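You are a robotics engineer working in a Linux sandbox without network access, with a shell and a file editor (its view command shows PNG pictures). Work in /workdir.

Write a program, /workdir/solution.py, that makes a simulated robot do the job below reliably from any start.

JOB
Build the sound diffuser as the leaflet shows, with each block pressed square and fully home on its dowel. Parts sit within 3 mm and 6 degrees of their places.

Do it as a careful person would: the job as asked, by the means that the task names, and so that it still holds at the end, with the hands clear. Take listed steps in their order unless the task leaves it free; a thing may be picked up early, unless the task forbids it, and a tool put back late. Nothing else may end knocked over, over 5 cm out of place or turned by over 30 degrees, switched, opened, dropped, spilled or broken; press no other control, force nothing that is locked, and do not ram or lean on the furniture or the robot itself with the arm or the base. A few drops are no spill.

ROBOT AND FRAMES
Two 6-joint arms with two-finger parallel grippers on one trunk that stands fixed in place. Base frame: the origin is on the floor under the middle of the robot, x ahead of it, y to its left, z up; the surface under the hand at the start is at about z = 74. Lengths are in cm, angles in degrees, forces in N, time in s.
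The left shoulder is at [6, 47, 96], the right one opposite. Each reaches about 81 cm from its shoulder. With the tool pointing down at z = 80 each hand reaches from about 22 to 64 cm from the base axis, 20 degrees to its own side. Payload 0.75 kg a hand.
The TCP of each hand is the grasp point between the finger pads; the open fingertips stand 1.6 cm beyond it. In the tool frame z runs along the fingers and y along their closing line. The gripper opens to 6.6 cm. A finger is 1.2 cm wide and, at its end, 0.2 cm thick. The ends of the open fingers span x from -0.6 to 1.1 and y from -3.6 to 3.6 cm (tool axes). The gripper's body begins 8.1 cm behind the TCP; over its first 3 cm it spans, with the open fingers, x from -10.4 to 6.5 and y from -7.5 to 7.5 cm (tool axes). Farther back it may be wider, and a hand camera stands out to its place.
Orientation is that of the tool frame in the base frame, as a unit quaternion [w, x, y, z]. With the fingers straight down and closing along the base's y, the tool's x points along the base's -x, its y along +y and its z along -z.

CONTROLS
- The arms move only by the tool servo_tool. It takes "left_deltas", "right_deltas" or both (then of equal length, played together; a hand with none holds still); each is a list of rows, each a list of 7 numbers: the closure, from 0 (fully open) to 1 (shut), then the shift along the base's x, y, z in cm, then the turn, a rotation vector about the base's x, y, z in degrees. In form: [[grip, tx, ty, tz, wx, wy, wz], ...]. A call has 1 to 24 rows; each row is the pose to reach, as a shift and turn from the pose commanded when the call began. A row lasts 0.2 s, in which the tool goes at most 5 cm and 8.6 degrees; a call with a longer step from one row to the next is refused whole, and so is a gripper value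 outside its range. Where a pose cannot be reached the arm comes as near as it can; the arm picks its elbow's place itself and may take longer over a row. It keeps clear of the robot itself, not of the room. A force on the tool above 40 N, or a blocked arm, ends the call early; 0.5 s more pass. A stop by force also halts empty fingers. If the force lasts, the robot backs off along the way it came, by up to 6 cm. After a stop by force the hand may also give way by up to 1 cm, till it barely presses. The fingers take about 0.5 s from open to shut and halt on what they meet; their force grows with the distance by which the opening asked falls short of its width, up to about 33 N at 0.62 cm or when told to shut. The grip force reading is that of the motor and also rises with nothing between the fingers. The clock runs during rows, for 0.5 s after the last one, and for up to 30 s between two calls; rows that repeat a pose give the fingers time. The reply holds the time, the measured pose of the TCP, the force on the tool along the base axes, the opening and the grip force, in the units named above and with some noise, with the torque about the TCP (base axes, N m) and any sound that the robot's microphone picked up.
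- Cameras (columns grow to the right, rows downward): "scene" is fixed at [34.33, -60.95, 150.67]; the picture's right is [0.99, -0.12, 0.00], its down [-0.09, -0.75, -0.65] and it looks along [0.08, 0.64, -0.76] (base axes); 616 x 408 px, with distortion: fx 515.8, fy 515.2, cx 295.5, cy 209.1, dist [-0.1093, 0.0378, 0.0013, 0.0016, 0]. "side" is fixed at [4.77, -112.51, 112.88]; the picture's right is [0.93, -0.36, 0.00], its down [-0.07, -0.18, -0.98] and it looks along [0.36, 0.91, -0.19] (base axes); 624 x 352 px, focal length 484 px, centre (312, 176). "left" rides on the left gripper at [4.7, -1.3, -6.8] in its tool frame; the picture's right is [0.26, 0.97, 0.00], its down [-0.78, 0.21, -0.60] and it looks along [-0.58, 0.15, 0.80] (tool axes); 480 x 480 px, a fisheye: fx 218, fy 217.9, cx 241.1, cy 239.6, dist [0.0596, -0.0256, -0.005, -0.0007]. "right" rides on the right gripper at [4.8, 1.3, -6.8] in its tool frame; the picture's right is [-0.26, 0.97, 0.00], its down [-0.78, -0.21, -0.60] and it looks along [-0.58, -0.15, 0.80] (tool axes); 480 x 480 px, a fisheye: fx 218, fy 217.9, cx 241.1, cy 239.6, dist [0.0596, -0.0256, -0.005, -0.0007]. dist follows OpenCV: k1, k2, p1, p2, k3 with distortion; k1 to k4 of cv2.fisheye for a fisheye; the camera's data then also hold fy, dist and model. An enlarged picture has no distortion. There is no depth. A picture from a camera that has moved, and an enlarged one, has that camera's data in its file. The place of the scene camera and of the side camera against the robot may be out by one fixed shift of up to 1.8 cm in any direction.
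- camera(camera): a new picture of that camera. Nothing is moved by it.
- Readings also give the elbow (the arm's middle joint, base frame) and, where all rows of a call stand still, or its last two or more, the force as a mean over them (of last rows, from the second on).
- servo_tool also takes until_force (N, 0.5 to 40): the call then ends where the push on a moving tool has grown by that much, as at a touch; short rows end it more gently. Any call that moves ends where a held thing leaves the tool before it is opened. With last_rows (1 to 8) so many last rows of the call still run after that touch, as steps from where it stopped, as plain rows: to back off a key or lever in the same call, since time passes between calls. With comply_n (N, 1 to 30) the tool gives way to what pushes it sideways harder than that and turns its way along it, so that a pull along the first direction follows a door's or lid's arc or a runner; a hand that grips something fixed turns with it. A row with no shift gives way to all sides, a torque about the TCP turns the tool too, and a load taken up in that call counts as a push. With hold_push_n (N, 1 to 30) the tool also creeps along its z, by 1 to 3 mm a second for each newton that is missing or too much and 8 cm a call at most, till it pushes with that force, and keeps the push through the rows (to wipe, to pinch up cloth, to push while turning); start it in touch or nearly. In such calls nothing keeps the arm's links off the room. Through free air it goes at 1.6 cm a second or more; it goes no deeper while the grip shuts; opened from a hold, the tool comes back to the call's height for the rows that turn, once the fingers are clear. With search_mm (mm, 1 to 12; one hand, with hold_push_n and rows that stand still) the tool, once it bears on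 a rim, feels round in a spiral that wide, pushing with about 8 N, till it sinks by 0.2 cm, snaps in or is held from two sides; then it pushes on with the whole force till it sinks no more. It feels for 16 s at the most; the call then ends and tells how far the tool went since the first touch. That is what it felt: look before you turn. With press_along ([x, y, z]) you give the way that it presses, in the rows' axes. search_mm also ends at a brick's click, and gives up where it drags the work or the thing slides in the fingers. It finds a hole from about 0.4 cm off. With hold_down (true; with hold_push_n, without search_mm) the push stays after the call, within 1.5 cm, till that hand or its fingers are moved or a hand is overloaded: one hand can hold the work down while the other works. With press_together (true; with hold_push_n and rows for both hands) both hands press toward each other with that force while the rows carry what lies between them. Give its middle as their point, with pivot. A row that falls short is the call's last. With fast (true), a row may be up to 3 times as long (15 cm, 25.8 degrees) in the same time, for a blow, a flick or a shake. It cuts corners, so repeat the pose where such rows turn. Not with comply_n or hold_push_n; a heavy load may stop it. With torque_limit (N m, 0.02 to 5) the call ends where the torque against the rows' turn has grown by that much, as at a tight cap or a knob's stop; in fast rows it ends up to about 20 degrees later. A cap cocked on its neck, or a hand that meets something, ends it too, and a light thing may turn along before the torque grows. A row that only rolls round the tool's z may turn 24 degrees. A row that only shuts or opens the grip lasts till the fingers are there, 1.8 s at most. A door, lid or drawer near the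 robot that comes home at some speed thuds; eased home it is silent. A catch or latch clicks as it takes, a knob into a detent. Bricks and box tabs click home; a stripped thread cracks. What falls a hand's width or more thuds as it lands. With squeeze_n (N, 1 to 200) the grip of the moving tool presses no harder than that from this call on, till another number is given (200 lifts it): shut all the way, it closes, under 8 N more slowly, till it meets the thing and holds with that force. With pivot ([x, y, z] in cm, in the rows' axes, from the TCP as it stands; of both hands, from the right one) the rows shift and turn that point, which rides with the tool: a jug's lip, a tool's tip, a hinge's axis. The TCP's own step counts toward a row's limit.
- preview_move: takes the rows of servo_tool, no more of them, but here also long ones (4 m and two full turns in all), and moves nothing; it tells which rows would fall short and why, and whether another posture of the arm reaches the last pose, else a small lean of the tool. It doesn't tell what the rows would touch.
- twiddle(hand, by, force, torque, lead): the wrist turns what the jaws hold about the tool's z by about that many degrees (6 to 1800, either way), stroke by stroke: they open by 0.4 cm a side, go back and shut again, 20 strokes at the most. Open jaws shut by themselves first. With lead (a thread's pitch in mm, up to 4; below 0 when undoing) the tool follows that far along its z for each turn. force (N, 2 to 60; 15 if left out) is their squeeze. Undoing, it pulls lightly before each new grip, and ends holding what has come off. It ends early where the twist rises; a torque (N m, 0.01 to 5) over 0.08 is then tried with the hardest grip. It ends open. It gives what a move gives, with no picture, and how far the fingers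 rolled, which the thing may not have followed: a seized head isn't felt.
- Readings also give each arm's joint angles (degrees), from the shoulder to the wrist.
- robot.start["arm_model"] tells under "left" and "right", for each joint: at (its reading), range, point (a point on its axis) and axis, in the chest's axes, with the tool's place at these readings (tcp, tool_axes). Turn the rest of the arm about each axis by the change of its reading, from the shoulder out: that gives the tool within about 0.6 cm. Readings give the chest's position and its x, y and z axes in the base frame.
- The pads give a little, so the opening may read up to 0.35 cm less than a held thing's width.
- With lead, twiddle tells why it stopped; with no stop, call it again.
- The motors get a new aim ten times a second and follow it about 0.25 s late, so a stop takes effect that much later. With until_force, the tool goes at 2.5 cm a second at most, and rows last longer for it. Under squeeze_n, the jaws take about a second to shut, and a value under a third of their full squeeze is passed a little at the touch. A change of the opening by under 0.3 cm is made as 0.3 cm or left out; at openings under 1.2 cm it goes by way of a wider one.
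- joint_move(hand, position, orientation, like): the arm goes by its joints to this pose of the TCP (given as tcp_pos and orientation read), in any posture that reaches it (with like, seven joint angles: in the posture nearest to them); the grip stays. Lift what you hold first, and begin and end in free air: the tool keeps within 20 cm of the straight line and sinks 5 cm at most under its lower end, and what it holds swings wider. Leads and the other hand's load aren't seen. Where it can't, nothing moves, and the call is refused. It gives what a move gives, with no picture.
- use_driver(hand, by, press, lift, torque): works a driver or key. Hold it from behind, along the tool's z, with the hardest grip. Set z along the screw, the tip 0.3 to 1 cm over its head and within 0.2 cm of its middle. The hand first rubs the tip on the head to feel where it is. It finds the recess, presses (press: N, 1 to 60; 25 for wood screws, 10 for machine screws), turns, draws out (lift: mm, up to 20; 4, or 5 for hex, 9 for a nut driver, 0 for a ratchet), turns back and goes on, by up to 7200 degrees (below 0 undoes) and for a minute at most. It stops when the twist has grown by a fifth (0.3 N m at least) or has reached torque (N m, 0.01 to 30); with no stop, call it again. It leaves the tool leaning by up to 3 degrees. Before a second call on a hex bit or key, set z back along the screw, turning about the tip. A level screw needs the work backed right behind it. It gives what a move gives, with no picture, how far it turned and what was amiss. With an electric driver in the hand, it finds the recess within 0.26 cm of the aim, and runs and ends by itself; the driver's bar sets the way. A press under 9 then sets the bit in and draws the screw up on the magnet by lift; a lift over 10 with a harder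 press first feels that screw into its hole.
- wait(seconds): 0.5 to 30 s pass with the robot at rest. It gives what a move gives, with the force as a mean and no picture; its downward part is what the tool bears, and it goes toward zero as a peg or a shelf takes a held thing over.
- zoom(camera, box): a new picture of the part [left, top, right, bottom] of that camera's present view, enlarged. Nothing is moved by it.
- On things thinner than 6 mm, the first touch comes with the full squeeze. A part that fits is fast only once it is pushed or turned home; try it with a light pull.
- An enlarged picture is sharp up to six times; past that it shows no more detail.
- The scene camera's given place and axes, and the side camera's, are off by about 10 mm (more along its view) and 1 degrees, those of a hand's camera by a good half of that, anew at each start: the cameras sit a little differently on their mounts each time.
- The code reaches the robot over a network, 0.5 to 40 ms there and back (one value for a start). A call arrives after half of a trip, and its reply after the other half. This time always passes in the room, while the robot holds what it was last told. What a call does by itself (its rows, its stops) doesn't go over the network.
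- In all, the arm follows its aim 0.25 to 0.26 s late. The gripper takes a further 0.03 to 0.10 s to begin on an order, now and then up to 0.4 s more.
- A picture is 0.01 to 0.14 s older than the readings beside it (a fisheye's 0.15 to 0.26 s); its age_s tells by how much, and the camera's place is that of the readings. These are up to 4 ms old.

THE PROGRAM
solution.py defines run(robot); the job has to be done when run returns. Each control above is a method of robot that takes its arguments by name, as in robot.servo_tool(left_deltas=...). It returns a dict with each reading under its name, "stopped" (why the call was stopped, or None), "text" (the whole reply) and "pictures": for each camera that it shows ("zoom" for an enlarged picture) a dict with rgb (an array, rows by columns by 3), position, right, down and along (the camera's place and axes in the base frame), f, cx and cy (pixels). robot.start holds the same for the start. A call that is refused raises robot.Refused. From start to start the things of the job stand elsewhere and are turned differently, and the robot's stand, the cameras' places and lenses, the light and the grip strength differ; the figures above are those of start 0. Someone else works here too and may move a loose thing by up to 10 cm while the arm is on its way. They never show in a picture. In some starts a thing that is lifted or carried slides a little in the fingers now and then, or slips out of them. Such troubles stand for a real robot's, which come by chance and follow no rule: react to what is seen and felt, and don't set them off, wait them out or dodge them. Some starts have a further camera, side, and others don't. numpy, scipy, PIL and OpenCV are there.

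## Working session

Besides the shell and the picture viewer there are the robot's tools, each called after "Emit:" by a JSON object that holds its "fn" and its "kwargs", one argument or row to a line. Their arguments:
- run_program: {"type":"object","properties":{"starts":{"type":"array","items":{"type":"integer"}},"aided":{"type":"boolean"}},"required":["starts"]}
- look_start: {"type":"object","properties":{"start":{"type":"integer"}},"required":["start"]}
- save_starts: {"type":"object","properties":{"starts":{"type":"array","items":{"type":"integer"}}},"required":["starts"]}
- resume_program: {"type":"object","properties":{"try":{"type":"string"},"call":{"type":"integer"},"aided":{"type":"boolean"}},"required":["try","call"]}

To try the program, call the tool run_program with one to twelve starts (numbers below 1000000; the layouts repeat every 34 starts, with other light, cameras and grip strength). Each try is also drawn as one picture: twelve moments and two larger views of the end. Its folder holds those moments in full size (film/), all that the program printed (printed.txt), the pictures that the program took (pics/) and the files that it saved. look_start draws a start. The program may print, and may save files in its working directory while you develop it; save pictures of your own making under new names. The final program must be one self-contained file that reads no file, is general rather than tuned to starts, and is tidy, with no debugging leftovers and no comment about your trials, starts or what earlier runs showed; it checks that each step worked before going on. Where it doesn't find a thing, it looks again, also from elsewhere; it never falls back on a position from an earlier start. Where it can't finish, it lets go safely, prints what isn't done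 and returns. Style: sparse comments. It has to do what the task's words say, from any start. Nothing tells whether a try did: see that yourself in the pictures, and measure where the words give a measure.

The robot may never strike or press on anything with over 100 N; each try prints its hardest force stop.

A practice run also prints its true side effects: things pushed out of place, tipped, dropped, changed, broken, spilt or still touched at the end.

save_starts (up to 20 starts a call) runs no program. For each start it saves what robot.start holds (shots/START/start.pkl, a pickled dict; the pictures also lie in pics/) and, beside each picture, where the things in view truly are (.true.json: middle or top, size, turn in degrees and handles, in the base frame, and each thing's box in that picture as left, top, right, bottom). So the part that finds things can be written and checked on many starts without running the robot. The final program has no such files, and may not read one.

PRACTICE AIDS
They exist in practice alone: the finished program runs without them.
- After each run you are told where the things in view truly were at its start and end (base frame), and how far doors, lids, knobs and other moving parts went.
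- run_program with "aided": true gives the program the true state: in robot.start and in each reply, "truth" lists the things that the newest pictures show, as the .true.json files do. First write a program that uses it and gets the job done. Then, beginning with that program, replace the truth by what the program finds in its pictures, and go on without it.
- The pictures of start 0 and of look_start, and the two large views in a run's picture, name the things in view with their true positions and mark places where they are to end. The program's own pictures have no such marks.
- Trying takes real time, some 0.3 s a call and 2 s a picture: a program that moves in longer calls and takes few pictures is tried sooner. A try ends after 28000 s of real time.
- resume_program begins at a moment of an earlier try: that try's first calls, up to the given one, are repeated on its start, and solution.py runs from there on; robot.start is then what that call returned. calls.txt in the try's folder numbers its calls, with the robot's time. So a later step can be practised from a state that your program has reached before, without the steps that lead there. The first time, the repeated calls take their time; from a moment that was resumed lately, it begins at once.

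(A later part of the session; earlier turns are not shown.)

View /workdir/w/a.png

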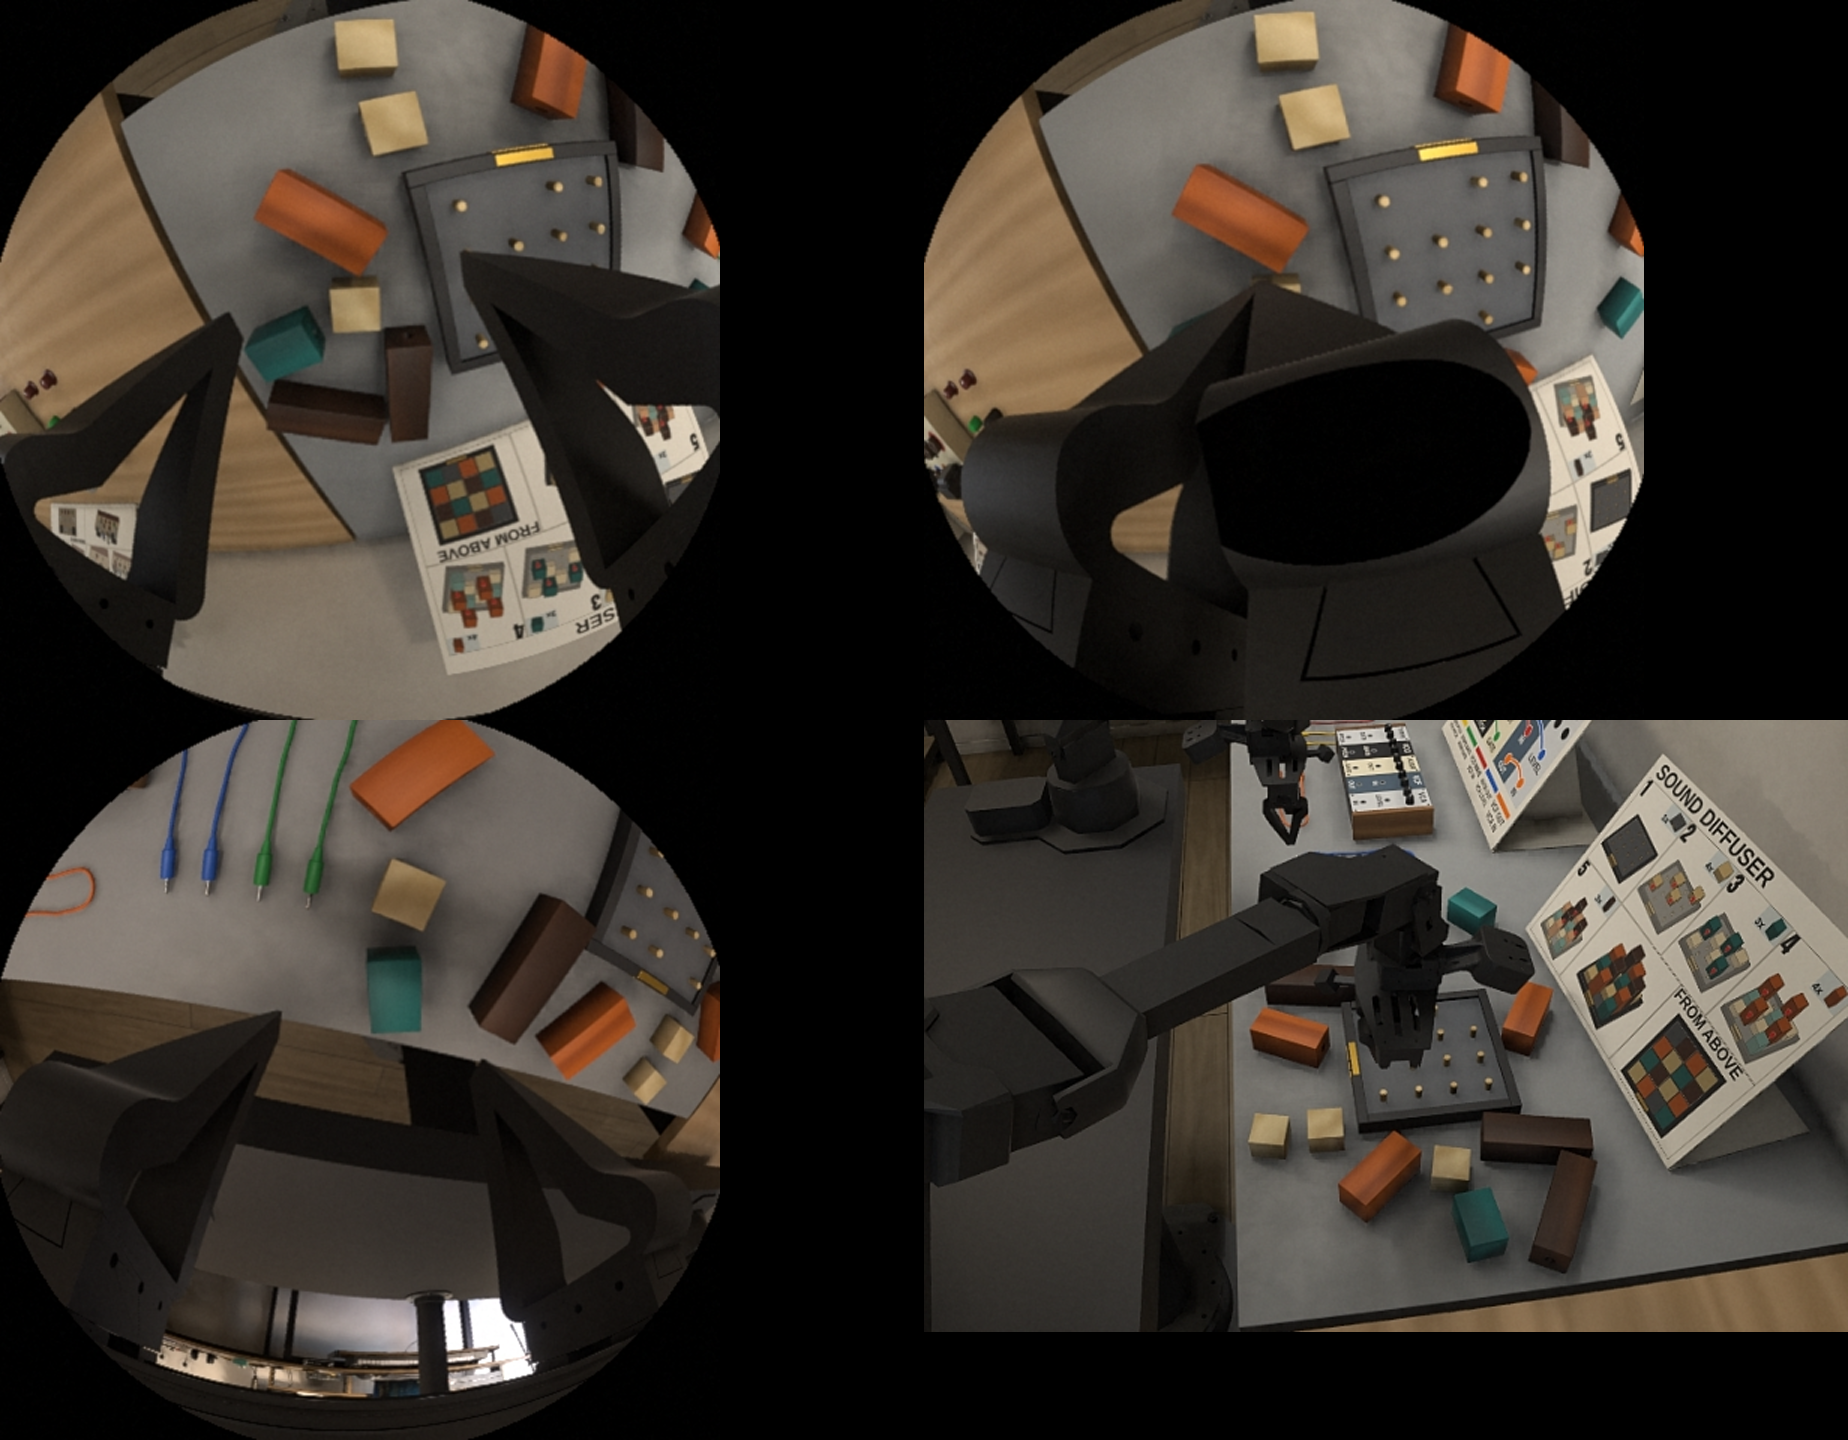

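```bash
mkdir -p /workdir/src; cd /workdir/src; cat > x_base.py <<'E'
import numpy as np, cv2, time, pickle
from scipy.spatial.transform import Rotation as Rot
def rz(a):
    a=np.radians(a); c,s=np.cos(a),np.sin(a); return np.array([[c,-s,0],[s,c,0],[0,0,1]])
def ry(a):
    a=np.radians(a); c,s=np.cos(a),np.sin(a); return np.array([[c,0,s],[0,1,0],[-s,0,c]])
def rx(a):
    a=np.radians(a); c,s=np.cos(a),np.sin(a); return np.array([[1,0,0],[0,c,-s],[0,s,c]])
def quat(q): return Rot.from_quat([q[1],q[2],q[3],q[0]]).as_matrix()
def rv(R): return np.degrees(Rot.from_matrix(R).as_rotvec())
def vr(v): return Rot.from_rotvec(np.radians(v)).as_matrix()
LO=np.array([-175,-104,2,-175,-105,-175.]); HI=np.array([175,70,178,175,126,175.])
class Kin:
    def __init__(s,side):
        s.sg=1 if side=='right' else -1
        s.base=np.array([6,-47*s.sg,96.]); s.U=30.594; s.b=11.31; s.F=30.; s.H=19.97
    def canon(s,j): return np.array([j[0]*s.sg,j[1],j[3],j[4]*s.sg,j[5],j[6]*s.sg])
    def frames(s,q):
        R1=rz(q[0]); Ru=R1@ry(q[1]+s.b); e=s.base+s.U*Ru[:,2]; Rf=R1@ry(q[1]+q[2]); w=e+s.F*Rf[:,2]
        R5=Rf@rz(q[3]); R=R5@ry(q[4])@rz(q[5]); p=w+s.H*R[:,2]
        ax=np.array([[0,0,1],R1[:,1],R1[:,1],Rf[:,2],R5[:,1],R[:,2]]); pt=np.array([s.base,s.base,e,w,w,w])
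        return p,R,ax,pt
    def fk(s,q): return s.frames(q)[:2]
    def jac(s,q):
        p,R,ax,pt=s.frames(q); return np.vstack([np.cross(ax,p-pt).T,ax.T])
    def ik(s,p,R,near=None):
        w=np.asarray(p)-s.H*R[:,2]-s.base; az=np.degrees(np.arctan2(w[1],w[0])); r=np.hypot(w[0],w[1]); d=np.hypot(r,w[2])
        c=(d*d-s.U**2-s.F**2)/(2*s.U*s.F)
        if abs(c)>1: return None
        g=np.arccos(c); u=np.degrees(np.arctan2(r,w[2])-np.arctan2(s.F*np.sin(g),s.U+s.F*np.cos(g)))
        q2=u-s.b; q4=np.degrees(g)+s.b
        W=(rz(az)@ry(q2+q4)).T@R
        a=np.degrees([np.arctan2(W[1,2],W[0,2]),np.arccos(np.clip(W[2,2],-1,1)),np.arctan2(W[2,1],-W[2,0])])
        b=np.array([(a[0]+360)%360-180,-a[1],(a[2]+360)%360-180])
        S=[np.r_[az,q2,q4,x] for x in (a,b)]
        S=[q for q in S if (q>LO).all() and (q<HI).all()]
        if not S: return None
        return min(S,key=lambda q:abs(q[3]) if near is None else np.abs(q-near).max())
def tool(az,tilt,roll=0):
    """fingers lean by tilt towards azimuth az, camera underneath at roll 0"""
    return rz(az)@ry(180-tilt)@rz(roll)
class Arm:
    def __init__(s,robot,side,log):
        s.robot=robot; s.side=side; s.k=Kin(side); s.log=log; s.grip=0.
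        s.read(robot.start); s.cp=s.p.copy(); s.cR=s.R.copy()
    def read(s,r):
        s.r=r; s.p=np.array(r[s.side+'_tcp_pos']); s.R=quat(r[s.side+'_orientation']); s.j=s.k.canon(r[s.side+'_joint angles'])
        s.f=np.array(r[s.side+'_wrist_force']); s.t=np.array(r[s.side+'_torque']); s.gap=r[s.side+'_finger_gap']
    def rows(s,poses,**kw):
        for i in range(0,len(poses),24):
            ch=poses[i:i+24]
            rows=[[float(s.grip),*map(float,p-s.cp),*map(float,rv(R@s.cR.T))] for p,R in ch]
            r=s.robot.servo_tool(**{s.side+'_deltas':rows},**kw); s.cp,s.cR=ch[-1][0].copy(),ch[-1][1].copy(); s.read(r)
            s.log.append(dict(kind='move',side=s.side,cp=s.cp,cR=s.cR,r=r))
            if r['stopped']: print('stopped',r['stopped']); return r
        return r
    def path(s,f,speed=1.,hold=1):
        ts=np.linspace(0,1,41); P=[f(t) for t in ts]
        L=np.r_[0,np.cumsum([max(np.linalg.norm(b[0]-a[0])/4.5,np.linalg.norm(rv(b[1]@a[1].T))/8,1e-6) for a,b in zip(P,P[1:])])]
        n=int(np.ceil(L[-1]/speed*1.2))+1
        u=np.arange(1,n+1)/n; u=0.65*u+0.35*(0.5-0.5*np.cos(np.pi*u))
        out=[f(np.interp(x*L[-1],L,ts)) for x in u]
        return out+[out[-1]]*hold
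    def movej(s,q,**kw):
        q0=s.k.ik(s.cp,s.cR,s.j)
        return s.rows(s.path(lambda t:s.k.fk(q0+(q-q0)*t)),**kw)
    def go(s,p,R,**kw):
        q=s.k.ik(p,R); 
        if q is None: print('no ik',p); return None
        return s.movej(q,**kw)
    def line(s,p,R=None,speed=.6,hold=1,**kw):
        R=s.cR if R is None else R; p0,R0=s.cp,s.cR; w=rv(R@R0.T); p=np.asarray(p,float)
        return s.rows(s.path(lambda t:(p0+(p-p0)*t,vr(w*t)@R0),speed,hold),**kw)
    def set_grip(s,g,**kw):
        s.grip=g; return s.rows([(s.cp,s.cR)],**kw)
    def pic(s,tag=''):
        r=s.robot.camera(camera=s.side); s.log.append(dict(kind='pic',side=s.side,pic=r['pictures'][s.side],r=s.r,cp=s.cp,cR=s.cR,tag=tag,truth=r.get('truth'))); return r['pictures'][s.side]
    def zoom(s,box,tag=''):
        r=s.robot.zoom(camera=s.side,box=box); s.log.append(dict(kind='zoom',side=s.side,pic=r['pictures']['zoom'],r=s.r,tag=tag)); return r['pictures']['zoom']
E
cat > x1.py <<'E'
def run(robot):
    log=[]; A={h:Arm(robot,h,log) for h in ('left','right')}
    T=robot.start['truth']; b=np.array([t for t in T if 'board' in t['name']][0]['centre'])
    rng=np.random.default_rng(1)
    A['left'].go([25,30,104],tool(-40,0))
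    for h in ('right','left'):
        a=A[h]; n=0
        while n<22:
            d=rng.uniform(-1,1,2)*10; p=np.array([b[0]+d[0]-2,b[1]+d[1]-6*a.k.sg,rng.uniform(88,102)])
            az=np.degrees(np.arctan2(*(p-a.k.base)[1::-1]))
            R=rz(az+rng.uniform(-60,60))@ry(-rng.uniform(0,40))@rz(rng.uniform(-150,150))@tool(0,0)
            q=a.k.ik(p,R)
            if q is None or q[1]>66 or q[2]<25 or abs(q[4])<15 or abs(q[3])>90 or abs(q[5])>165: continue
            c=p+R@[4.7,1.3*a.k.sg,-6.8]; v=R.T@(b-c); v/=np.linalg.norm(v)
            if v[2]<0.85 or v[0]<-0.42 or p[0]+R[0,2]*2>58: continue
            a.movej(q); a.pic('cal'); n+=1
            print(h,np.round(q,1),np.round(a.j-q,2),np.round(a.p-a.k.fk(a.j)[0],2),a.f)
        a.go([25,-30*a.k.sg,104],tool(40*a.k.sg,0))
    pickle.dump(dict(log=log,start=robot.start),open('log.pkl','wb'))
E
cat x_base.py x1.py > ../solution.py
```

```text
(no output)
```

Emit:
{"fn": "run_program", "kwargs": {
  "starts": [0,6,9,16],
  "aided": true
}}

```text
start 0: the program ran to its end; ended at 188 s after 102 calls; force stops 0; side effects: none; picture: runs/005_start0/film.png
truly, at the start (base frame, cm): diffuser board middle [48.9, -1.5, 75.7], turned -90.0 degrees; cream block middle [48.8, -17.8, 75.5], turned 75.0 degrees; cream block middle [29.3, -10.8, 75.5], turned -103.0 degrees; cream block middle [35.7, -10.8, 75.5], turned 87.0 degrees; cream block middle [38.6, 23.5, 75.5], turned -7.0 degrees; teal block middle [50.4, -25.0, 76.0], turned -85.0 degrees; teal block middle [31.1, 22.5, 76.0], turned 17.0 degrees; teal block middle [60.2, 23.9, 76.0], turned -53.0 degrees; orange block middle [47.7, 24.9, 76.0], turned -33.0 degrees; orange block middle [41.0, -17.9, 76.0], turned -139.0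 degrees; orange block middle [32.5, 3.3, 76.0], turned 151.0 degrees; orange block middle [62.7, 2.6, 76.0], turned -109.0 degrees; brown block middle [36.0, 12.1, 76.0], turned -11.0 degrees; brown block middle [58.9, -15.6, 76.0], turned -12.0 degrees; brown block middle [59.6, -24.6, 76.0], turned 60.0 degrees; green plug middle [38.1, 30.5, 74.6], turned -90.0 degrees
truly, at the end (base frame, cm): diffuser board middle [48.9, -1.5, 75.7], turned -90.0 degrees; cream block middle [48.8, -17.8, 75.5], turned 75.0 degrees; cream block middle [29.3, -10.8, 75.5], turned -103.0 degrees; cream block middle [35.7, -10.8, 75.5], turned 87.0 degrees; cream block middle [38.6, 23.5, 75.5], turned -7.0 degrees; teal block middle [50.4, -25.0, 76.0], turned -85.0 degrees; teal block middle [31.1, 22.5, 76.0], turned 17.0 degrees; teal block middle [60.2, 23.9, 76.0], turned -53.0 degrees; orange block middle [47.7, 24.9, 76.0], turned -33.0 degrees; orange block middle [41.0, -17.9, 76.0], turned -139.0 degrees; orange block middle [32.5, 3.3, 76.0], turned 151.0 degrees; orange block middle [62.7, 2.6, 76.0], turned -109.0 degrees; brown block middle [36.0, 12.1, 76.0], turned -11.0 degrees; brown block middle [58.9, -15.6, 76.0], turned -12.0 degrees; brown block middle [59.6, -24.6, 76.0], turned 60.0 degrees; green plug middle [38.1, 30.5, 74.6], turned -90.0 degrees
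3.1  34.3  70.7   5.7  65.3  79.8] [ 0.21  2.87 -2.   -0.98  2.9   0.66] [-0.07  0.01  0.01] [  9.7 -13.6  -1.3]
left [ -57.5   37.4   65.2    1.8   59.5 -142.8] [-0.27  0.02 -0.67  1.52  1.72 -0.69] [-0.04  0.03 -0.  ] [-4.3  7.7  1. ]
left [-54.5  38.7  64.3   2.5  66.9  57.2] [ 0.32  0.32 -1.17 -1.29  2.19  0.73] [-0.05 -0.01  0.04] [-8.1  8.9 -0.6]
left [-56.7  42.9  41.9   8.8  72.5 118.1] [ 0.11  2.17 -4.81 -0.38  4.8   0.33] [-0.07 -0.   -0.03] [-8.6 13.8 -3. ]
left [-44.4  44.3  51.6  -0.2  83.3 139.3] [-0.18  1.48 -3.64  0.29  3.63 -0.25] [0.   0.04 0.08] [ 1.4 -2.   3.1]
left [-54.8  39.2  53.6   9.8  79.   92.9] [ 0.33  3.66 -3.38 -0.78  3.86  1.04] [-0.01  0.03  0.02] [ 12.1 -16.4   1.2]
left [-57.6  35.8  63.6  13.5  70.   72.5] [ 0.54  2.95 -2.32 -1.67  3.02  1.49] [-0.    0.03  0.01] [ 10.3 -15.2   0.1]
left [-40.3  57.1  27.2  -2.2  94.3 -81.6] [-0.36 -1.2   2.32  0.63 -1.11  0.15] [0.03 0.03 0.09] [-17.   13.8  -3. ]
left [-48.7  28.8  69.7  -0.   64.4 -22.6] [ 0.59  1.95 -0.14 -0.96  0.36  0.56] [-0.06 -0.01  0.03] [ 11.6 -11.3   0.2]
left [-46.4  32.9  55.3  -5.7  82.  -67. ] [-0.22 -0.83  1.13  0.39 -0.49 -0.25] [-0.01  0.02  0.06] [-10.3  11.4  -5.5]
left [-54.2  36.3  59.1   1.1  65.4 -15.6] [ 0.25 -0.5  -0.13 -0.98  0.57  0.23] [0.02 0.04 0.04] [-1.2  2.1  1.7]
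left [-53.3  27.9  76.9   6.8  56.2 119.2] [ 0.08  2.8  -2.2  -0.32  3.46  0.26] [-0.04  0.04 -0.02] [  8.  -10.1  -1.5]
left [-53.6  31.5  68.1   5.   65.9 -71.7] [-0.07 -0.82  1.2   0.23 -0.58 -0.03] [0.01 0.06 0.01] [-7.7 11.  -2.3]
left [ -52.1   46.2   37.9   -0.8   91.  -130.8] [-0.56  0.38 -1.1   1.46  1.36 -0.25] [-0.07  0.01  0.03] [-12.1  17.3  -4.9]
left [-51.9  35.2  62.4   2.6  72.7 104.7] [ 0.15  3.56 -3.06 -0.42  3.58  0.38] [-0.01  0.04 -0.  ] [ 11.5 -16.2   0.1]
left [-49.5  40.5  54.   14.8  78.5  -5.6] [ 0.35 -0.73  0.63 -1.2   0.31  1.18] [-0.07  0.   -0.01] [-7.   8.3 -1.3]
left [-36.7  40.5  63.6 -26.6  45.5 -93.5] [-0.57 -0.54  0.53  2.01 -0.19 -1.71] [-0.05  0.    0.05] [ 3.8 -2.1  3.6]
left [-62.   26.1  67.8  21.7  58.   94.9] [ 0.22  3.53 -2.87 -1.55  3.51  1.41] [-0.02  0.05 -0.03] [ 3.1 -5.1 -3.8]
left [-48.4  42.3  45.9  -7.7  83.8  67.9] [ 0.41  0.99 -1.94 -0.85  2.42  0.63] [-0.07  0.01  0.07] [-13.1  13.6  -4.1]
left [-44.1  17.3  91.    8.9  37.5  75.9] [ 0.3   2.56 -2.12 -1.87  3.25  1.86] [-0.09  0.02  0.03] [10.2 -9.5 -1. ]
left [-54.6  29.1  82.3   4.2  45.9 100.4] [ 0.33  0.27 -1.92 -0.83  3.53  0.83] [-0.02  0.09 -0.06] [-7.1 10.4 -2.2]

start 6: the program ran to its end; ended at 189 s after 102 calls; force stops 0; side effects: none; picture: runs/005_start6/film.png
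truly, at the start (base frame, cm): diffuser board middle [48.9, -1.5, 75.7], turned -90.0 degrees; cream block middle [48.5, -19.0, 75.5], turned -70.0 degrees; cream block middle [34.1, -15.0, 75.5], turned -86.0 degrees; cream block middle [31.2, 12.2, 75.5], turned -57.0 degrees; cream block middle [34.1, 5.2, 75.5], turned -69.0 degrees; teal block middle [30.7, -3.3, 76.0], turned 138.0 degrees; teal block middle [37.7, 21.8, 76.0], turned 1.0 degrees; teal block middle [62.1, 27.2, 76.0], turned -2.0 degrees; orange block middle [62.9, 17.3, 76.0], turned -56.0 degrees; orange block middle [31.4, -23.8, 76.0], turned 89.0 degrees; orange block middle [48.0, 12.7, 76.0], turned -163.0 degrees; orange block middle [56.4, 15.7, 76.0], turned 88.0 degrees; brown block middle [57.9, -22.5, 76.0], turned 105.0 degrees; brown block middle [41.8, -24.0, 76.0], turned 91.0 degrees; brown block middle [62.4, -4.5, 76.0], turned 87.0 degrees; green plug middle [38.1, 30.5, 74.6], turned -90.0 degrees
truly, at the end (base frame, cm): diffuser board middle [48.9, -1.5, 75.7], turned -90.0 degrees; cream block middle [48.5, -19.0, 75.5], turned -70.0 degrees; cream block middle [34.1, -15.0, 75.5], turned -86.0 degrees; cream block middle [31.2, 12.2, 75.5], turned -57.0 degrees; cream block middle [34.1, 5.2, 75.5], turned -69.0 degrees; teal block middle [30.7, -3.3, 76.0], turned 138.0 degrees; teal block middle [37.7, 21.8, 76.0], turned 1.0 degrees; teal block middle [62.1, 27.2, 76.0], turned -2.0 degrees; orange block middle [62.9, 17.3, 76.0], turned -56.0 degrees; orange block middle [31.4, -23.8, 76.0], turned 89.0 degrees; orange block middle [48.0, 12.7, 76.0], turned -163.0 degrees; orange block middle [56.4, 15.7, 76.0], turned 88.0 degrees; brown block middle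 [57.9, -22.5, 76.0], turned 105.0 degrees; brown block middle [41.8, -24.0, 76.0], turned 91.0 degrees; brown block middle [62.4, -4.5, 76.0], turned 87.0 degrees; green plug middle [38.1, 30.5, 74.6], turned -90.0 degrees
  70.7   5.7  65.3  79.8] [ 0.21  3.17 -2.7  -1.08  3.3   0.56] [-0.02 -0.01  0.02] [ 10.7 -14.3  -0.9]
left [ -57.5   37.4   65.2    1.8   59.5 -142.8] [-0.27  0.02 -0.37  1.32  1.52 -0.59] [0.04 0.04 0.06] [-7.  12.3 -1.6]
left [-54.5  38.7  64.3   2.5  66.9  57.2] [ 0.32  0.32 -1.07 -1.39  2.19  1.03] [-0.03 -0.03  0.07] [-5.   5.3 -0.2]
left [-56.7  42.9  41.9   8.8  72.5 118.1] [ 0.31  2.97 -6.01 -0.58  5.2   0.43] [-0.04 -0.   -0.06] [-11.8  18.8  -5.7]
left [-44.4  44.3  51.6  -0.2  83.3 139.3] [-0.28  2.18 -3.74  0.49  3.33 -0.45] [-0.08  0.    0.01] [ 6.  -5.9  1.4]
left [-54.8  39.2  53.6   9.8  79.   92.9] [ 0.53  4.26 -4.28 -1.08  4.06  0.94] [-0.07  0.02  0.06] [ 6.7 -9.4 -1.3]
left [-57.6  35.8  63.6  13.5  70.   72.5] [ 0.64  3.45 -2.92 -1.27  3.12  1.49] [-0.05  0.    0.04] [  9.6 -13.3  -0.9]
left [-40.3  57.1  27.2  -2.2  94.3 -81.6] [-0.46 -0.7   1.12  0.73 -0.21 -0.05] [-0.01  0.01 -0.01] [-17.   13.9  -4. ]
left [-48.7  28.8  69.7  -0.   64.4 -22.6] [ 0.49  2.25 -1.04 -0.86  0.96  0.26] [-0.05 -0.02  0.02] [ 10.5 -12.8   0.6]
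left [-46.4  32.9  55.3  -5.7  82.  -67. ] [-0.22 -0.33  0.33  0.49 -0.29 -0.15] [-0.05 -0.    0.07] [-11.6  11.7  -5.2]
left [-54.2  36.3  59.1   1.1  65.4 -15.6] [ 0.35 -0.1  -0.63 -0.98  0.57  0.43] [-0.05  0.02 -0.05] [-2.9  3.2  1.3]
left [-53.3  27.9  76.9   6.8  56.2 119.2] [-0.02  3.3  -3.2  -0.52  3.96  0.06] [-0.06  0.02 -0.02] [  9.  -13.3   0.2]
left [-53.6  31.5  68.1   5.   65.9 -71.7] [ 0.03 -0.42  0.6   0.23 -0.08 -0.03] [-0.02 -0.01  0.09] [-3.6  5.   0.8]
left [ -52.1   46.2   37.9   -0.8   91.  -130.8] [-0.56  0.88 -1.8   1.16  1.66  0.05] [0.01 0.03 0.  ] [-10.   13.2  -3. ]
left [-51.9  35.2  62.4   2.6  72.7 104.7] [ 0.25  3.66 -3.26 -0.52  3.58  0.08] [-0.03  0.04 -0.02] [ 12.2 -14.2   1.4]
left [-49.5  40.5  54.   14.8  78.5  -5.6] [ 0.25 -0.33  0.33 -1.2   0.11  1.28] [-0.03  0.04  0.  ] [-11.8  13.6  -2.7]
left [-36.7  40.5  63.6 -26.6  45.5 -93.5] [-0.47 -0.04 -0.17  1.81  0.31 -1.51] [-0.05  0.    0.02] [ 2.8 -1.4  2.7]
left [-62.   26.1  67.8  21.7  58.   94.9] [ 0.32  3.53 -2.97 -1.25  3.41  1.31] [-0.09  0.01 -0.  ] [ 4.  -7.3 -2.1]
left [-48.4  42.3  45.9  -7.7  83.8  67.9] [ 0.21  1.49 -2.74 -0.85  2.72  0.13] [-0.06 -0.01 -0.02] [-14.5  15.1  -4.7]
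left [-44.1  17.3  91.    8.9  37.5  75.9] [ 0.3   2.46 -2.02 -2.37  3.15  2.36] [-0.01  0.02  0.08] [ 9.5 -9.9 -0.6]
left [-54.6  29.1  82.3   4.2  45.9 100.4] [ 0.43  0.37 -1.62 -1.03  3.13  1.03] [-0.04  0.03  0.02] [-7.7 11.8 -1.3]

start 9: the program ran to its end; ended at 194 s after 103 calls; force stops 0; side effects: none; picture: runs/005_start9/film.png
truly, at the start (base frame, cm): diffuser board middle [48.9, -6.5, 75.7], turned -90.0 degrees; cream block middle [34.0, -34.4, 75.5], turned 51.0 degrees; cream block middle [31.8, -25.2, 75.5], turned -39.0 degrees; cream block middle [29.1, 8.8, 75.5], turned 2.0 degrees; cream block middle [57.5, 11.3, 75.5], turned -133.0 degrees; teal block middle [62.7, -30.8, 76.0], turned 172.0 degrees; teal block middle [30.6, 16.3, 76.0], turned -129.0 degrees; teal block middle [64.4, -9.0, 76.0], turned 130.0 degrees; orange block middle [50.3, 20.2, 76.0], turned -62.0 degrees; orange block middle [53.6, -37.1, 76.0], turned 18.0 degrees; orange block middle [41.7, 10.1, 76.0], turned -26.0 degrees; orange block middle [42.7, 20.6, 76.0], turned -104.0 degrees; brown block middle [31.5, -6.2, 76.0], turned -115.0 degrees; brown block middle [59.3, -22.5, 76.0], turned -22.0 degrees; brown block middle [44.0, -25.2, 76.0], turned 93.0 degrees; green plug middle [38.0, 27.9, 74.6], turned -97.0 degrees
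truly, at the end (base frame, cm): diffuser board middle [48.9, -6.5, 75.7], turned -90.0 degrees; cream block middle [34.0, -34.4, 75.5], turned 51.0 degrees; cream block middle [31.8, -25.2, 75.5], turned -39.0 degrees; cream block middle [29.1, 8.8, 75.5], turned 2.0 degrees; cream block middle [57.5, 11.3, 75.5], turned -133.0 degrees; teal block middle [62.7, -30.8, 76.0], turned 172.0 degrees; teal block middle [30.6, 16.3, 76.0], turned -129.0 degrees; teal block middle [64.4, -9.0, 76.0], turned 130.0 degrees; orange block middle [50.3, 20.2, 76.0], turned -62.0 degrees; orange block middle [53.6, -37.1, 76.0], turned 18.0 degrees; orange block middle [41.7, 10.1, 76.0], turned -26.0 degrees; orange block middle [42.7, 20.6, 76.0], turned -104.0 degrees; brown block middle [31.5, -6.2, 76.0], turned -115.0 degrees; brown block middle [59.3, -22.5, 76.0], turned -22.0 degrees; brown block middle [44.0, -25.2, 76.0], turned 93.0 degrees; green plug middle [38.1, 29.5, 74.6], turned -88.0 degrees
[-37.   44.3  45.3 -16.9  63.7 108.7] [-0.05  2.18 -4.37  0.31  4.52 -1.07] [-0.05 -0.01 -0.  ] [-11.8   7.2  -1.9]
left [-54.8  18.9  87.1  15.2  58.  -77.7] [ 0.1   1.49 -0.06  0.22 -0.07 -0.12] [-0.    0.06  0.02] [  8.7 -11.    0.6]
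left [-56.1  43.8  53.7   5.4  72.8  80.8] [ 0.46  1.24 -2.72 -0.98  3.3   0.54] [-0.03  0.06 -0.04] [-7.4 11.3 -2.3]
left [ -60.    48.9   44.     1.6   69.1 -142.4] [-0.22  0.69 -1.29  1.47  1.68 -0.55] [-0.06  0.03  0.01] [-11.4  19.3  -3.4]
left [-57.3  49.9  43.4   2.3  76.5  57.7] [ 0.28  1.56 -3.22 -1.34  3.32  0.54] [0.02 0.03 0.02] [-12.1  18.7  -1.7]
left [-60.2  47.2  43.   12.8  78.9  75. ] [ 0.47  4.3  -3.71 -1.02  3.58  1.08] [-0.04 -0.01 -0.02] [-1.2  2.4 -6.3]
left [-51.9  38.2  53.7  -0.   71.2 -22.6] [ 0.1   2.13 -0.28 -0.66  0.14  0.77] [-0.04  0.03  0.03] [ 12.1 -16.6   1.7]
left [-49.8  46.5  30.9  -5.6  92.8 -68.3] [-0.33 -0.49  0.91  0.42 -0.55 -0.05] [-0.01  0.03  0.  ] [-14.7  16.2  -7.4]
left [-56.8  49.5  35.1   1.   76.3 -15.4] [ 0.41  0.02 -0.17 -0.9   0.79  0.39] [0.   0.05 0.02] [-8.5 13.5 -1.9]
left [-56.2  36.5  62.1   6.3  62.3 120.2] [ 0.07  3.81 -3.75 -0.34  4.26  0.37] [ 0.   -0.    0.09] [  6.5 -10.   -0.3]
left [-56.5  41.6  50.3   4.7  73.5 -70.9] [-0.02 -0.83  1.88  0.3  -1.23  0.06] [0.02 0.04 0.04] [-9.3 15.1 -3.7]
left [-54.8  46.6  41.8   2.5  81.9 105.2] [ 0.04  2.88 -5.7  -0.32  5.11  0.09] [0.01 0.07 0.03] [-5.6  7.8 -0.1]
left [-52.6  54.   28.8  14.5  89.8  -2.3] [ 0.22  0.3  -0.08 -1.36  0.14  1.  ] [-0.    0.05  0.05] [ 6.8 -9.3  4.3]
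left [-40.2  49.8  46.3 -23.5  52.6 -98.4] [-0.48  2.11  0.07  1.46  0.21 -1.02] [-0.01  0.06  0.02] [ 13.9 -12.7  -1.1]
left [-64.1  36.7  49.8  20.   64.7  98.4] [ 0.3   4.69 -4.69 -1.27  4.51  1.41] [-0.03  0.02  0.04] [ 3.6 -6.7 -2.6]
left [-47.6  23.8  80.9   8.1  41.1  77. ] [-0.07  2.8  -2.42 -1.38  3.18  1.59] [-0.01  0.03 -0.01] [  9.9 -11.2   0.7]
left [-57.4  37.2  68.1   3.8  52.  101. ] [ 0.6   1.06 -2.41 -0.81  3.65  0.95] [-0.09  0.02 -0.06] [-9.3 13.5 -1. ]
left [-35.7  36.1  75.8 -27.2  51.1  93.4] [ 0.15  2.01 -1.79 -0.07  2.89  0.16] [-0.03  0.04 -0.01] [ 8.6 -5.6 -0.9]
left [ -53.6   20.2   99.3   38.8   32.9 -139.8] [-0.12  1.6  -0.4   0.71  1.11 -0.47] [-0.03  0.05  0.03] [ 7.6 -9.4 -2.6]
left [-39.6  44.3  37.9 -13.2  76.4 -58.7] [-0.3  -0.67  1.47  0.37 -1.01 -0.34] [-0.03  0.04  0.03] [-8.2  6.  -1.4]
left [-62.8  34.1  60.1  32.3  70.6  41. ] [ 0.53  3.08 -2.4  -1.97  2.13  1.73] [0.03 0.03 0.09] [  9.2 -16.3   0.9]

start 16: the program ran to its end; ended at 191 s after 98 calls; force stops 0; side effects: none; picture: runs/005_start16/film.png
truly, at the start (base frame, cm): diffuser board middle [48.9, 8.5, 75.7], turned -90.0 degrees; cream block middle [35.8, -15.2, 75.5], turned 11.0 degrees; cream block middle [57.4, -18.4, 75.5], turned 80.0 degrees; cream block middle [33.0, 27.9, 75.5], turned -125.0 degrees; cream block middle [30.0, 39.8, 75.5], turned 88.0 degrees; teal block middle [30.3, -4.1, 76.0], turned -155.0 degrees; teal block middle [46.2, 24.0, 76.0], turned -9.0 degrees; teal block middle [55.9, 26.4, 76.0], turned -39.0 degrees; orange block middle [57.8, 35.7, 76.0], turned -163.0 degrees; orange block middle [44.2, -13.4, 76.0], turned -123.0 degrees; orange block middle [62.2, 15.8, 76.0], turned 76.0 degrees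; orange block middle [34.6, 15.8, 76.0], turned -76.0 degrees; brown block middle [41.3, -4.5, 76.0], turned -176.0 degrees; brown block middle [63.0, -5.5, 76.0], turned 74.0 degrees; brown block middle [43.5, -22.1, 76.0], turned 9.0 degrees; green plug middle [38.1, 40.5, 74.6], turned -90.0 degrees
truly, at the end (base frame, cm): diffuser board middle [48.9, 8.5, 75.7], turned -90.0 degrees; cream block middle [35.8, -15.2, 75.5], turned 11.0 degrees; cream block middle [57.4, -18.4, 75.5], turned 80.0 degrees; cream block middle [33.0, 27.9, 75.5], turned -125.0 degrees; cream block middle [30.0, 39.8, 75.5], turned 88.0 degrees; teal block middle [30.3, -4.1, 76.0], turned -155.0 degrees; teal block middle [46.2, 24.0, 76.0], turned -9.0 degrees; teal block middle [55.9, 26.4, 76.0], turned -39.0 degrees; orange block middle [57.8, 35.7, 76.0], turned -163.0 degrees; orange block middle [44.2, -13.4, 76.0], turned -123.0 degrees; orange block middle [62.2, 15.8, 76.0], turned 76.0 degrees; orange block middle [34.6, 15.8, 76.0], turned -76.0 degrees; brown block middle [41.3, -4.5, 76.0], turned -176.0 degrees; brown block middle [63.0, -5.5, 76.0], turned 74.0 degrees; brown block middle [43.5, -22.1, 76.0], turned 9.0 degrees; green plug middle [38.1, 40.5, 74.6], turned -90.0 degrees
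5.7  68.5  -9.2] [ 0.26 -0.56  0.79 -1.21 -0.18  1.36] [-0.05 -0.01 -0.03] [-10.1   8.7  -1.9]
left [-28.6  28.1  85.5 -32.4  37.5 -85.4] [-0.48 -0.53  0.06  2.12 -0.01 -1.86] [-0.02  0.07 -0.05] [-0.4 -0.2  2.7]
left [-37.5  39.6  46.3  -7.7  83.7  24.3] [ 0.46  0.19  0.2  -1.11  0.55  0.03] [-0.    0.02  0.03] [-15.2  12.7  -5. ]
left [-56.8  10.2  91.6  24.5  51.1  89.7] [ 0.23  2.46 -2.11 -1.71  2.7   1.  ] [-0.02  0.01  0.06] [  7.2 -10.7   1.2]
left [-39.1  35.3  61.7   5.8  72.  -32.3] [ 0.01 -0.51  1.27 -0.25 -0.43  0.59] [-0.   -0.03  0.05] [-11.4   9.5  -2.5]
left [-40.8  24.3  76.9  -8.1  71.   70.1] [ 0.38  2.6  -1.56 -0.69  1.76  0.3 ] [-0.02  0.06 -0.02] [11.1 -9.1 -0.3]
left [-47.7  16.  103.7   5.1  37.7  99.1] [ 0.39  1.89 -1.4  -1.41  2.55  1.02] [-0.04  0.04  0.01] [ 7.5 -8.  -1. ]
left [ -41.9    5.1  121.8   48.4   28.7 -152.4] [-0.7   1.07 -0.42  0.55  1.18 -0.47] [-0.    0.05  0.04] [ 7.2 -5.9 -3.4]
left [-27.   20.5  78.4 -15.1  60.4 -53.4] [-0.22 -0.37  0.77  0.71 -0.21 -0.77] [-0.05 -0.01  0.08] [-10.4   5.   -2.5]
left [-22.3  32.5  53.9 -12.   84.4  65.9] [ 0.17  0.89 -1.32 -1.03  1.98 -0.12] [-0.02  0.04 -0.  ] [-16.    6.1  -6.4]
left [-31.6  52.7  33.7 -10.1  88.  -23.4] [ 0.32 -0.72  1.9  -0.51 -0.56  0.47] [-0.04 -0.02  0.04] [-16.9  10.6  -2.8]
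left [ -51.8   22.1   87.1    1.3   56.3 -119.6] [-0.18  1.72 -0.41  0.92  0.66 -0.47] [-0.01  0.07 -0.01] [  7.8 -10.3  -0.8]
left [-29.7  39.8  53.1  -5.8  83.7 -15.4] [ 0.13 -0.35  0.9  -0.51 -0.11 -0.24] [-0.03 -0.01  0.03] [-6.4  3.9 -0.3]
left [-51.2  21.4  89.8   9.2  57.   87. ] [ 0.5   2.33 -1.6  -1.29  2.39  1.05] [0.02 0.01 0.03] [ 8.4 -9.3 -0.2]
left [-38.7  17.8  85.8 -15.   52.1  21.2] [ 0.24  2.03  0.22 -0.9   1.07  1.15] [-0.03  0.01  0.05] [-0.6 -0.3 -5. ]
left [ -29.5   30.2   71.9   -0.8   59.  -109.2] [-0.46 -0.29  0.66  0.97  0.07 -0.52] [-0.01  0.07  0.04] [-12.5   7.4  -2.6]
left [-43.7  11.3  99.2  -5.2  46.   12.4] [ 0.55  1.44 -0.34 -1.22  0.73  0.83] [-0.01  0.05 -0.05] [ 8.6 -8.5  0.5]
left [ -32.9   15.9   77.4    1.5   85.9 -157.8] [-0.5   0.68 -0.96  0.83  1.64 -0.1 ] [-0.04  0.06  0.06] [-6.2  3.4 -1.4]
left [-24.6  33.8  76.4 -37.9  55.6   0.5] [ 0.05 -0.4   0.83 -0.25  0.27 -0.02] [-0.04  0.01  0.03] [-9.5  4.2 -0.3]
left [-44.7  31.9  66.1   2.2  62.3  81.6] [ 0.45  1.59 -1.27 -1.12  2.53  0.64] [-0.    0.02  0.05] [ 0.6 -0.1 -0.4]
left [-33.4  27.3  67.1  -7.8  65.2  60.8] [ 0.36  2.67 -1.41 -0.85  1.61  1.06] [-0.06  0.   -0.02] [12.9 -8.7  1.2]
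```

```bash
cd /workdir; ls runs; d=$(ls -d runs/* | tail -1); ls -la $d; head -30 $d/printed.txt
```

```text
003_start0
004_start0
005_start0
005_start16
005_start6
005_start9
total 34164
drwxr-xr-x 4 agent agent     4096 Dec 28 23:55 .
drwxr-xr-x 8 agent agent     4096 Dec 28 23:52 ..
-rw-r--r-- 1 agent agent     2023 Jan  1  1970 calls.txt
drwxr-xr-x 2 agent agent     4096 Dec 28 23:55 film
-rw-r--r-- 1 agent agent  1343544 Jan  1  1970 film.png
-rw-r--r-- 1 agent agent 33597161 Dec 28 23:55 log.pkl
drwxr-xr-x 2 agent agent     4096 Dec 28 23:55 pics
-rw-r--r-- 1 agent agent     5232 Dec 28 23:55 printed.txt
-rw-r--r-- 1 agent agent     5696 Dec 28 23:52 solution.py
right [ 43.1  52.4  37.6  10.5  83.3 -34.9] [-0.53  0.17  0.4   0.95  0.13 -0.06] [-0.01 -0.01  0.06] [-15.8 -14.4  -3.7]
right [ 43.7  37.3  58.9 -28.7  72.7  60.4] [ 0.01  1.88  0.4  -0.22 -0.55 -0.19] [-0.01 -0.06  0.07] [12.2 11.1  0. ]
right [47.2 38.5 58.4 -0.6 77.8 34.9] [-0.04  0.67  0.83 -0.45 -0.87  0.37] [-0.03 -0.04  0.05] [ 1.8  1.2 -1.5]
right [  44.6    9.7   94.3  -11.3   59.7 -109.3] [-0.2   2.43 -2.46  0.89  3.22 -0.85] [-0.03 -0.04 -0.02] [5.4 6.6 0.2]
right [ 57.2  16.9  93.6 -26.3  59.5 -32.5] [-0.77 -0.32 -1.21  1.99  1.12 -2.34] [-0.01 -0.06 -0.04] [1.7 0.8 4. ]
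right [ 34.6  18.8  78.8   0.5  61.9 -77.4] [-0.31  0.48 -0.92  1.08  1.97 -0.81] [-0.03 -0.07  0.1 ] [-10.3  -7.6  -3.3]
right [  48.7   31.9   60.     4.6   82.  -127.2] [-0.28  1.64 -2.76  0.14  3.4   0.25] [-0.   -0.04  0.06] [-10.9 -12.3  -4.1]
right [ 24.3   2.8 105.3  35.1  55.9 -63.6] [-0.22  1.75 -0.9   0.71  1.58 -0.83] [-0.01 -0.02  0.03] [9.3 4.3 0.9]
right [ 25.9   1.9 111.9  28.3  41.3  13.6] [-0.15  0.93 -0.38 -0.15  0.51  0.34] [-0.06 -0.02 -0.06] [ 7.4  2.7 -1.3]
right [ 44.7  29.8  60.    5.1  87.  -52.4] [-0.67  0.47 -0.7   1.21  1.35  0.01] [-0.04  0.    0.01] [ -9.4 -11.   -5.3]
right [ 32.3  30.1  60.2 -10.6  79.1 100.1] [ 0.53  0.34 -0.25 -0.83  0.83  0.11] [-0.06  0.02  0.08] [-12.   -7.2  -4.5]
right [35.6 33.1 65.9 -9.6 76.4 88.3] [-0.03 -0.2  -0.56 -0.8   0.61  0.36] [-0.05 -0.03  0.02] [-0.4 -0.9  2.8]
right [ 42.9  16.9  96.1  19.2  46.1 -22.7] [-0.52  1.44 -0.23  0.93  0.66 -0.73] [-0.05 -0.04 -0.04] [ 9.1  7.4 -1.4]
right [ 40.1  40.7  43.5  -8.1  75.6 113.3] [ 0.65  0.44 -0.31 -1.13  0.89  0.53] [ 0.05 -0.06  0.07] [-15.1 -12.6  -5.5]
right [33.1 19.6 92.1 -7.6 42.4 29.1] [ 0.05  1.16  0.5   0.26 -0.26  0.03] [-0.03 -0.06  0.01] [10.4  8.2 -0.7]
right [45.9 38.9 48.  -5.6 76.  58.3] [-0.03 -0.12  0.68 -0.36 -0.31 -0.07] [-0.06  0.01  0.03] [-12.1 -13.4  -5.4]
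right [ 37.7  40.7  60.8  -0.2  70.  111.7] [ 0.55 -0.01 -0.73 -1.57  0.94  0.58] [-0.05 -0.   -0.04] [-0.4  0.5  3.4]
right [40.2 35.2 66.9 14.1 61.5 63.8] [-0.07  1.72  0.36 -0.76 -0.16  0.78] [-0.   -0.03  0.02] [10.9  8.9 -0.5]
right [  43.8   37.5   55.7   -7.    72.6 -105.8] [-0.37  1.34 -2.2   0.79  2.91 -0.3 ] [ 0.   -0.05  0.06] [-4.8 -5.1  0.3]
right [54.7 25.7 71.6 -9.9 58.8 58.9] [-0.01  1.81 -0.01 -0.12 -0.05 -0.25] [ 0.03 -0.04 -0.03] [ 7.1 10.3  1. ]
right [35.8 48.9 41.6  0.5 89.  10.2] [ 0.05 -0.42  1.27  0.09 -0.7   0.14] [-0.03  0.01  0.08] [-16.6 -11.4  -2.9]
right [ 27.6  26.6  69.9  10.3  52.7 -58.5] [-0.15  2.72 -1.37  1.02  1.9  -0.78] [ 0.02 -0.02  0.11] [14.6  6.6  1.3]
left [-55.1  36.8  60.  -10.5  53.  -11.3] [ 0.4   0.06  0.55 -0.98  0.07  1.24] [-0.    0.04 -0.01] [-9.  12.4 -1. ]
left [-37.   44.3  45.3 -16.9  63.7 108.7] [-0.05  2.18 -4.37  0.31  4.52 -1.07] [-0.05 -0.01 -0.  ] [-11.8   7.2  -1.9]
left [-54.8  18.9  87.1  15.2  58.  -77.7] [ 0.1   1.49 -0.06  0.22 -0.07 -0.12] [-0.    0.06  0.02] [  8.7 -11.    0.6]
left [-56.1  43.8  53.7   5.4  72.8  80.8] [ 0.46  1.24 -2.72 -0.98  3.3   0.54] [-0.03  0.06 -0.04] [-7.4 11.3 -2.3]
left [ -60.    48.9   44.     1.6   69.1 -142.4] [-0.22  0.69 -1.29  1.47  1.68 -0.55] [-0.06  0.03  0.01] [-11.4  19.3  -3.4]
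left [-57.3  49.9  43.4   2.3  76.5  57.7] [ 0.28  1.56 -3.22 -1.34  3.32  0.54] [0.02 0.03 0.02] [-12.1  18.7  -1.7]
left [-60.2  47.2  43.   12.8  78.9  75. ] [ 0.47  4.3  -3.71 -1.02  3.58  1.08] [-0.04 -0.01 -0.02] [-1.2  2.4 -6.3]
left [-51.9  38.2  53.7  -0.   71.2 -22.6] [ 0.1   2.13 -0.28 -0.66  0.14  0.77] [-0.04  0.03  0.03] [ 12.1 -16.6   1.7]
```

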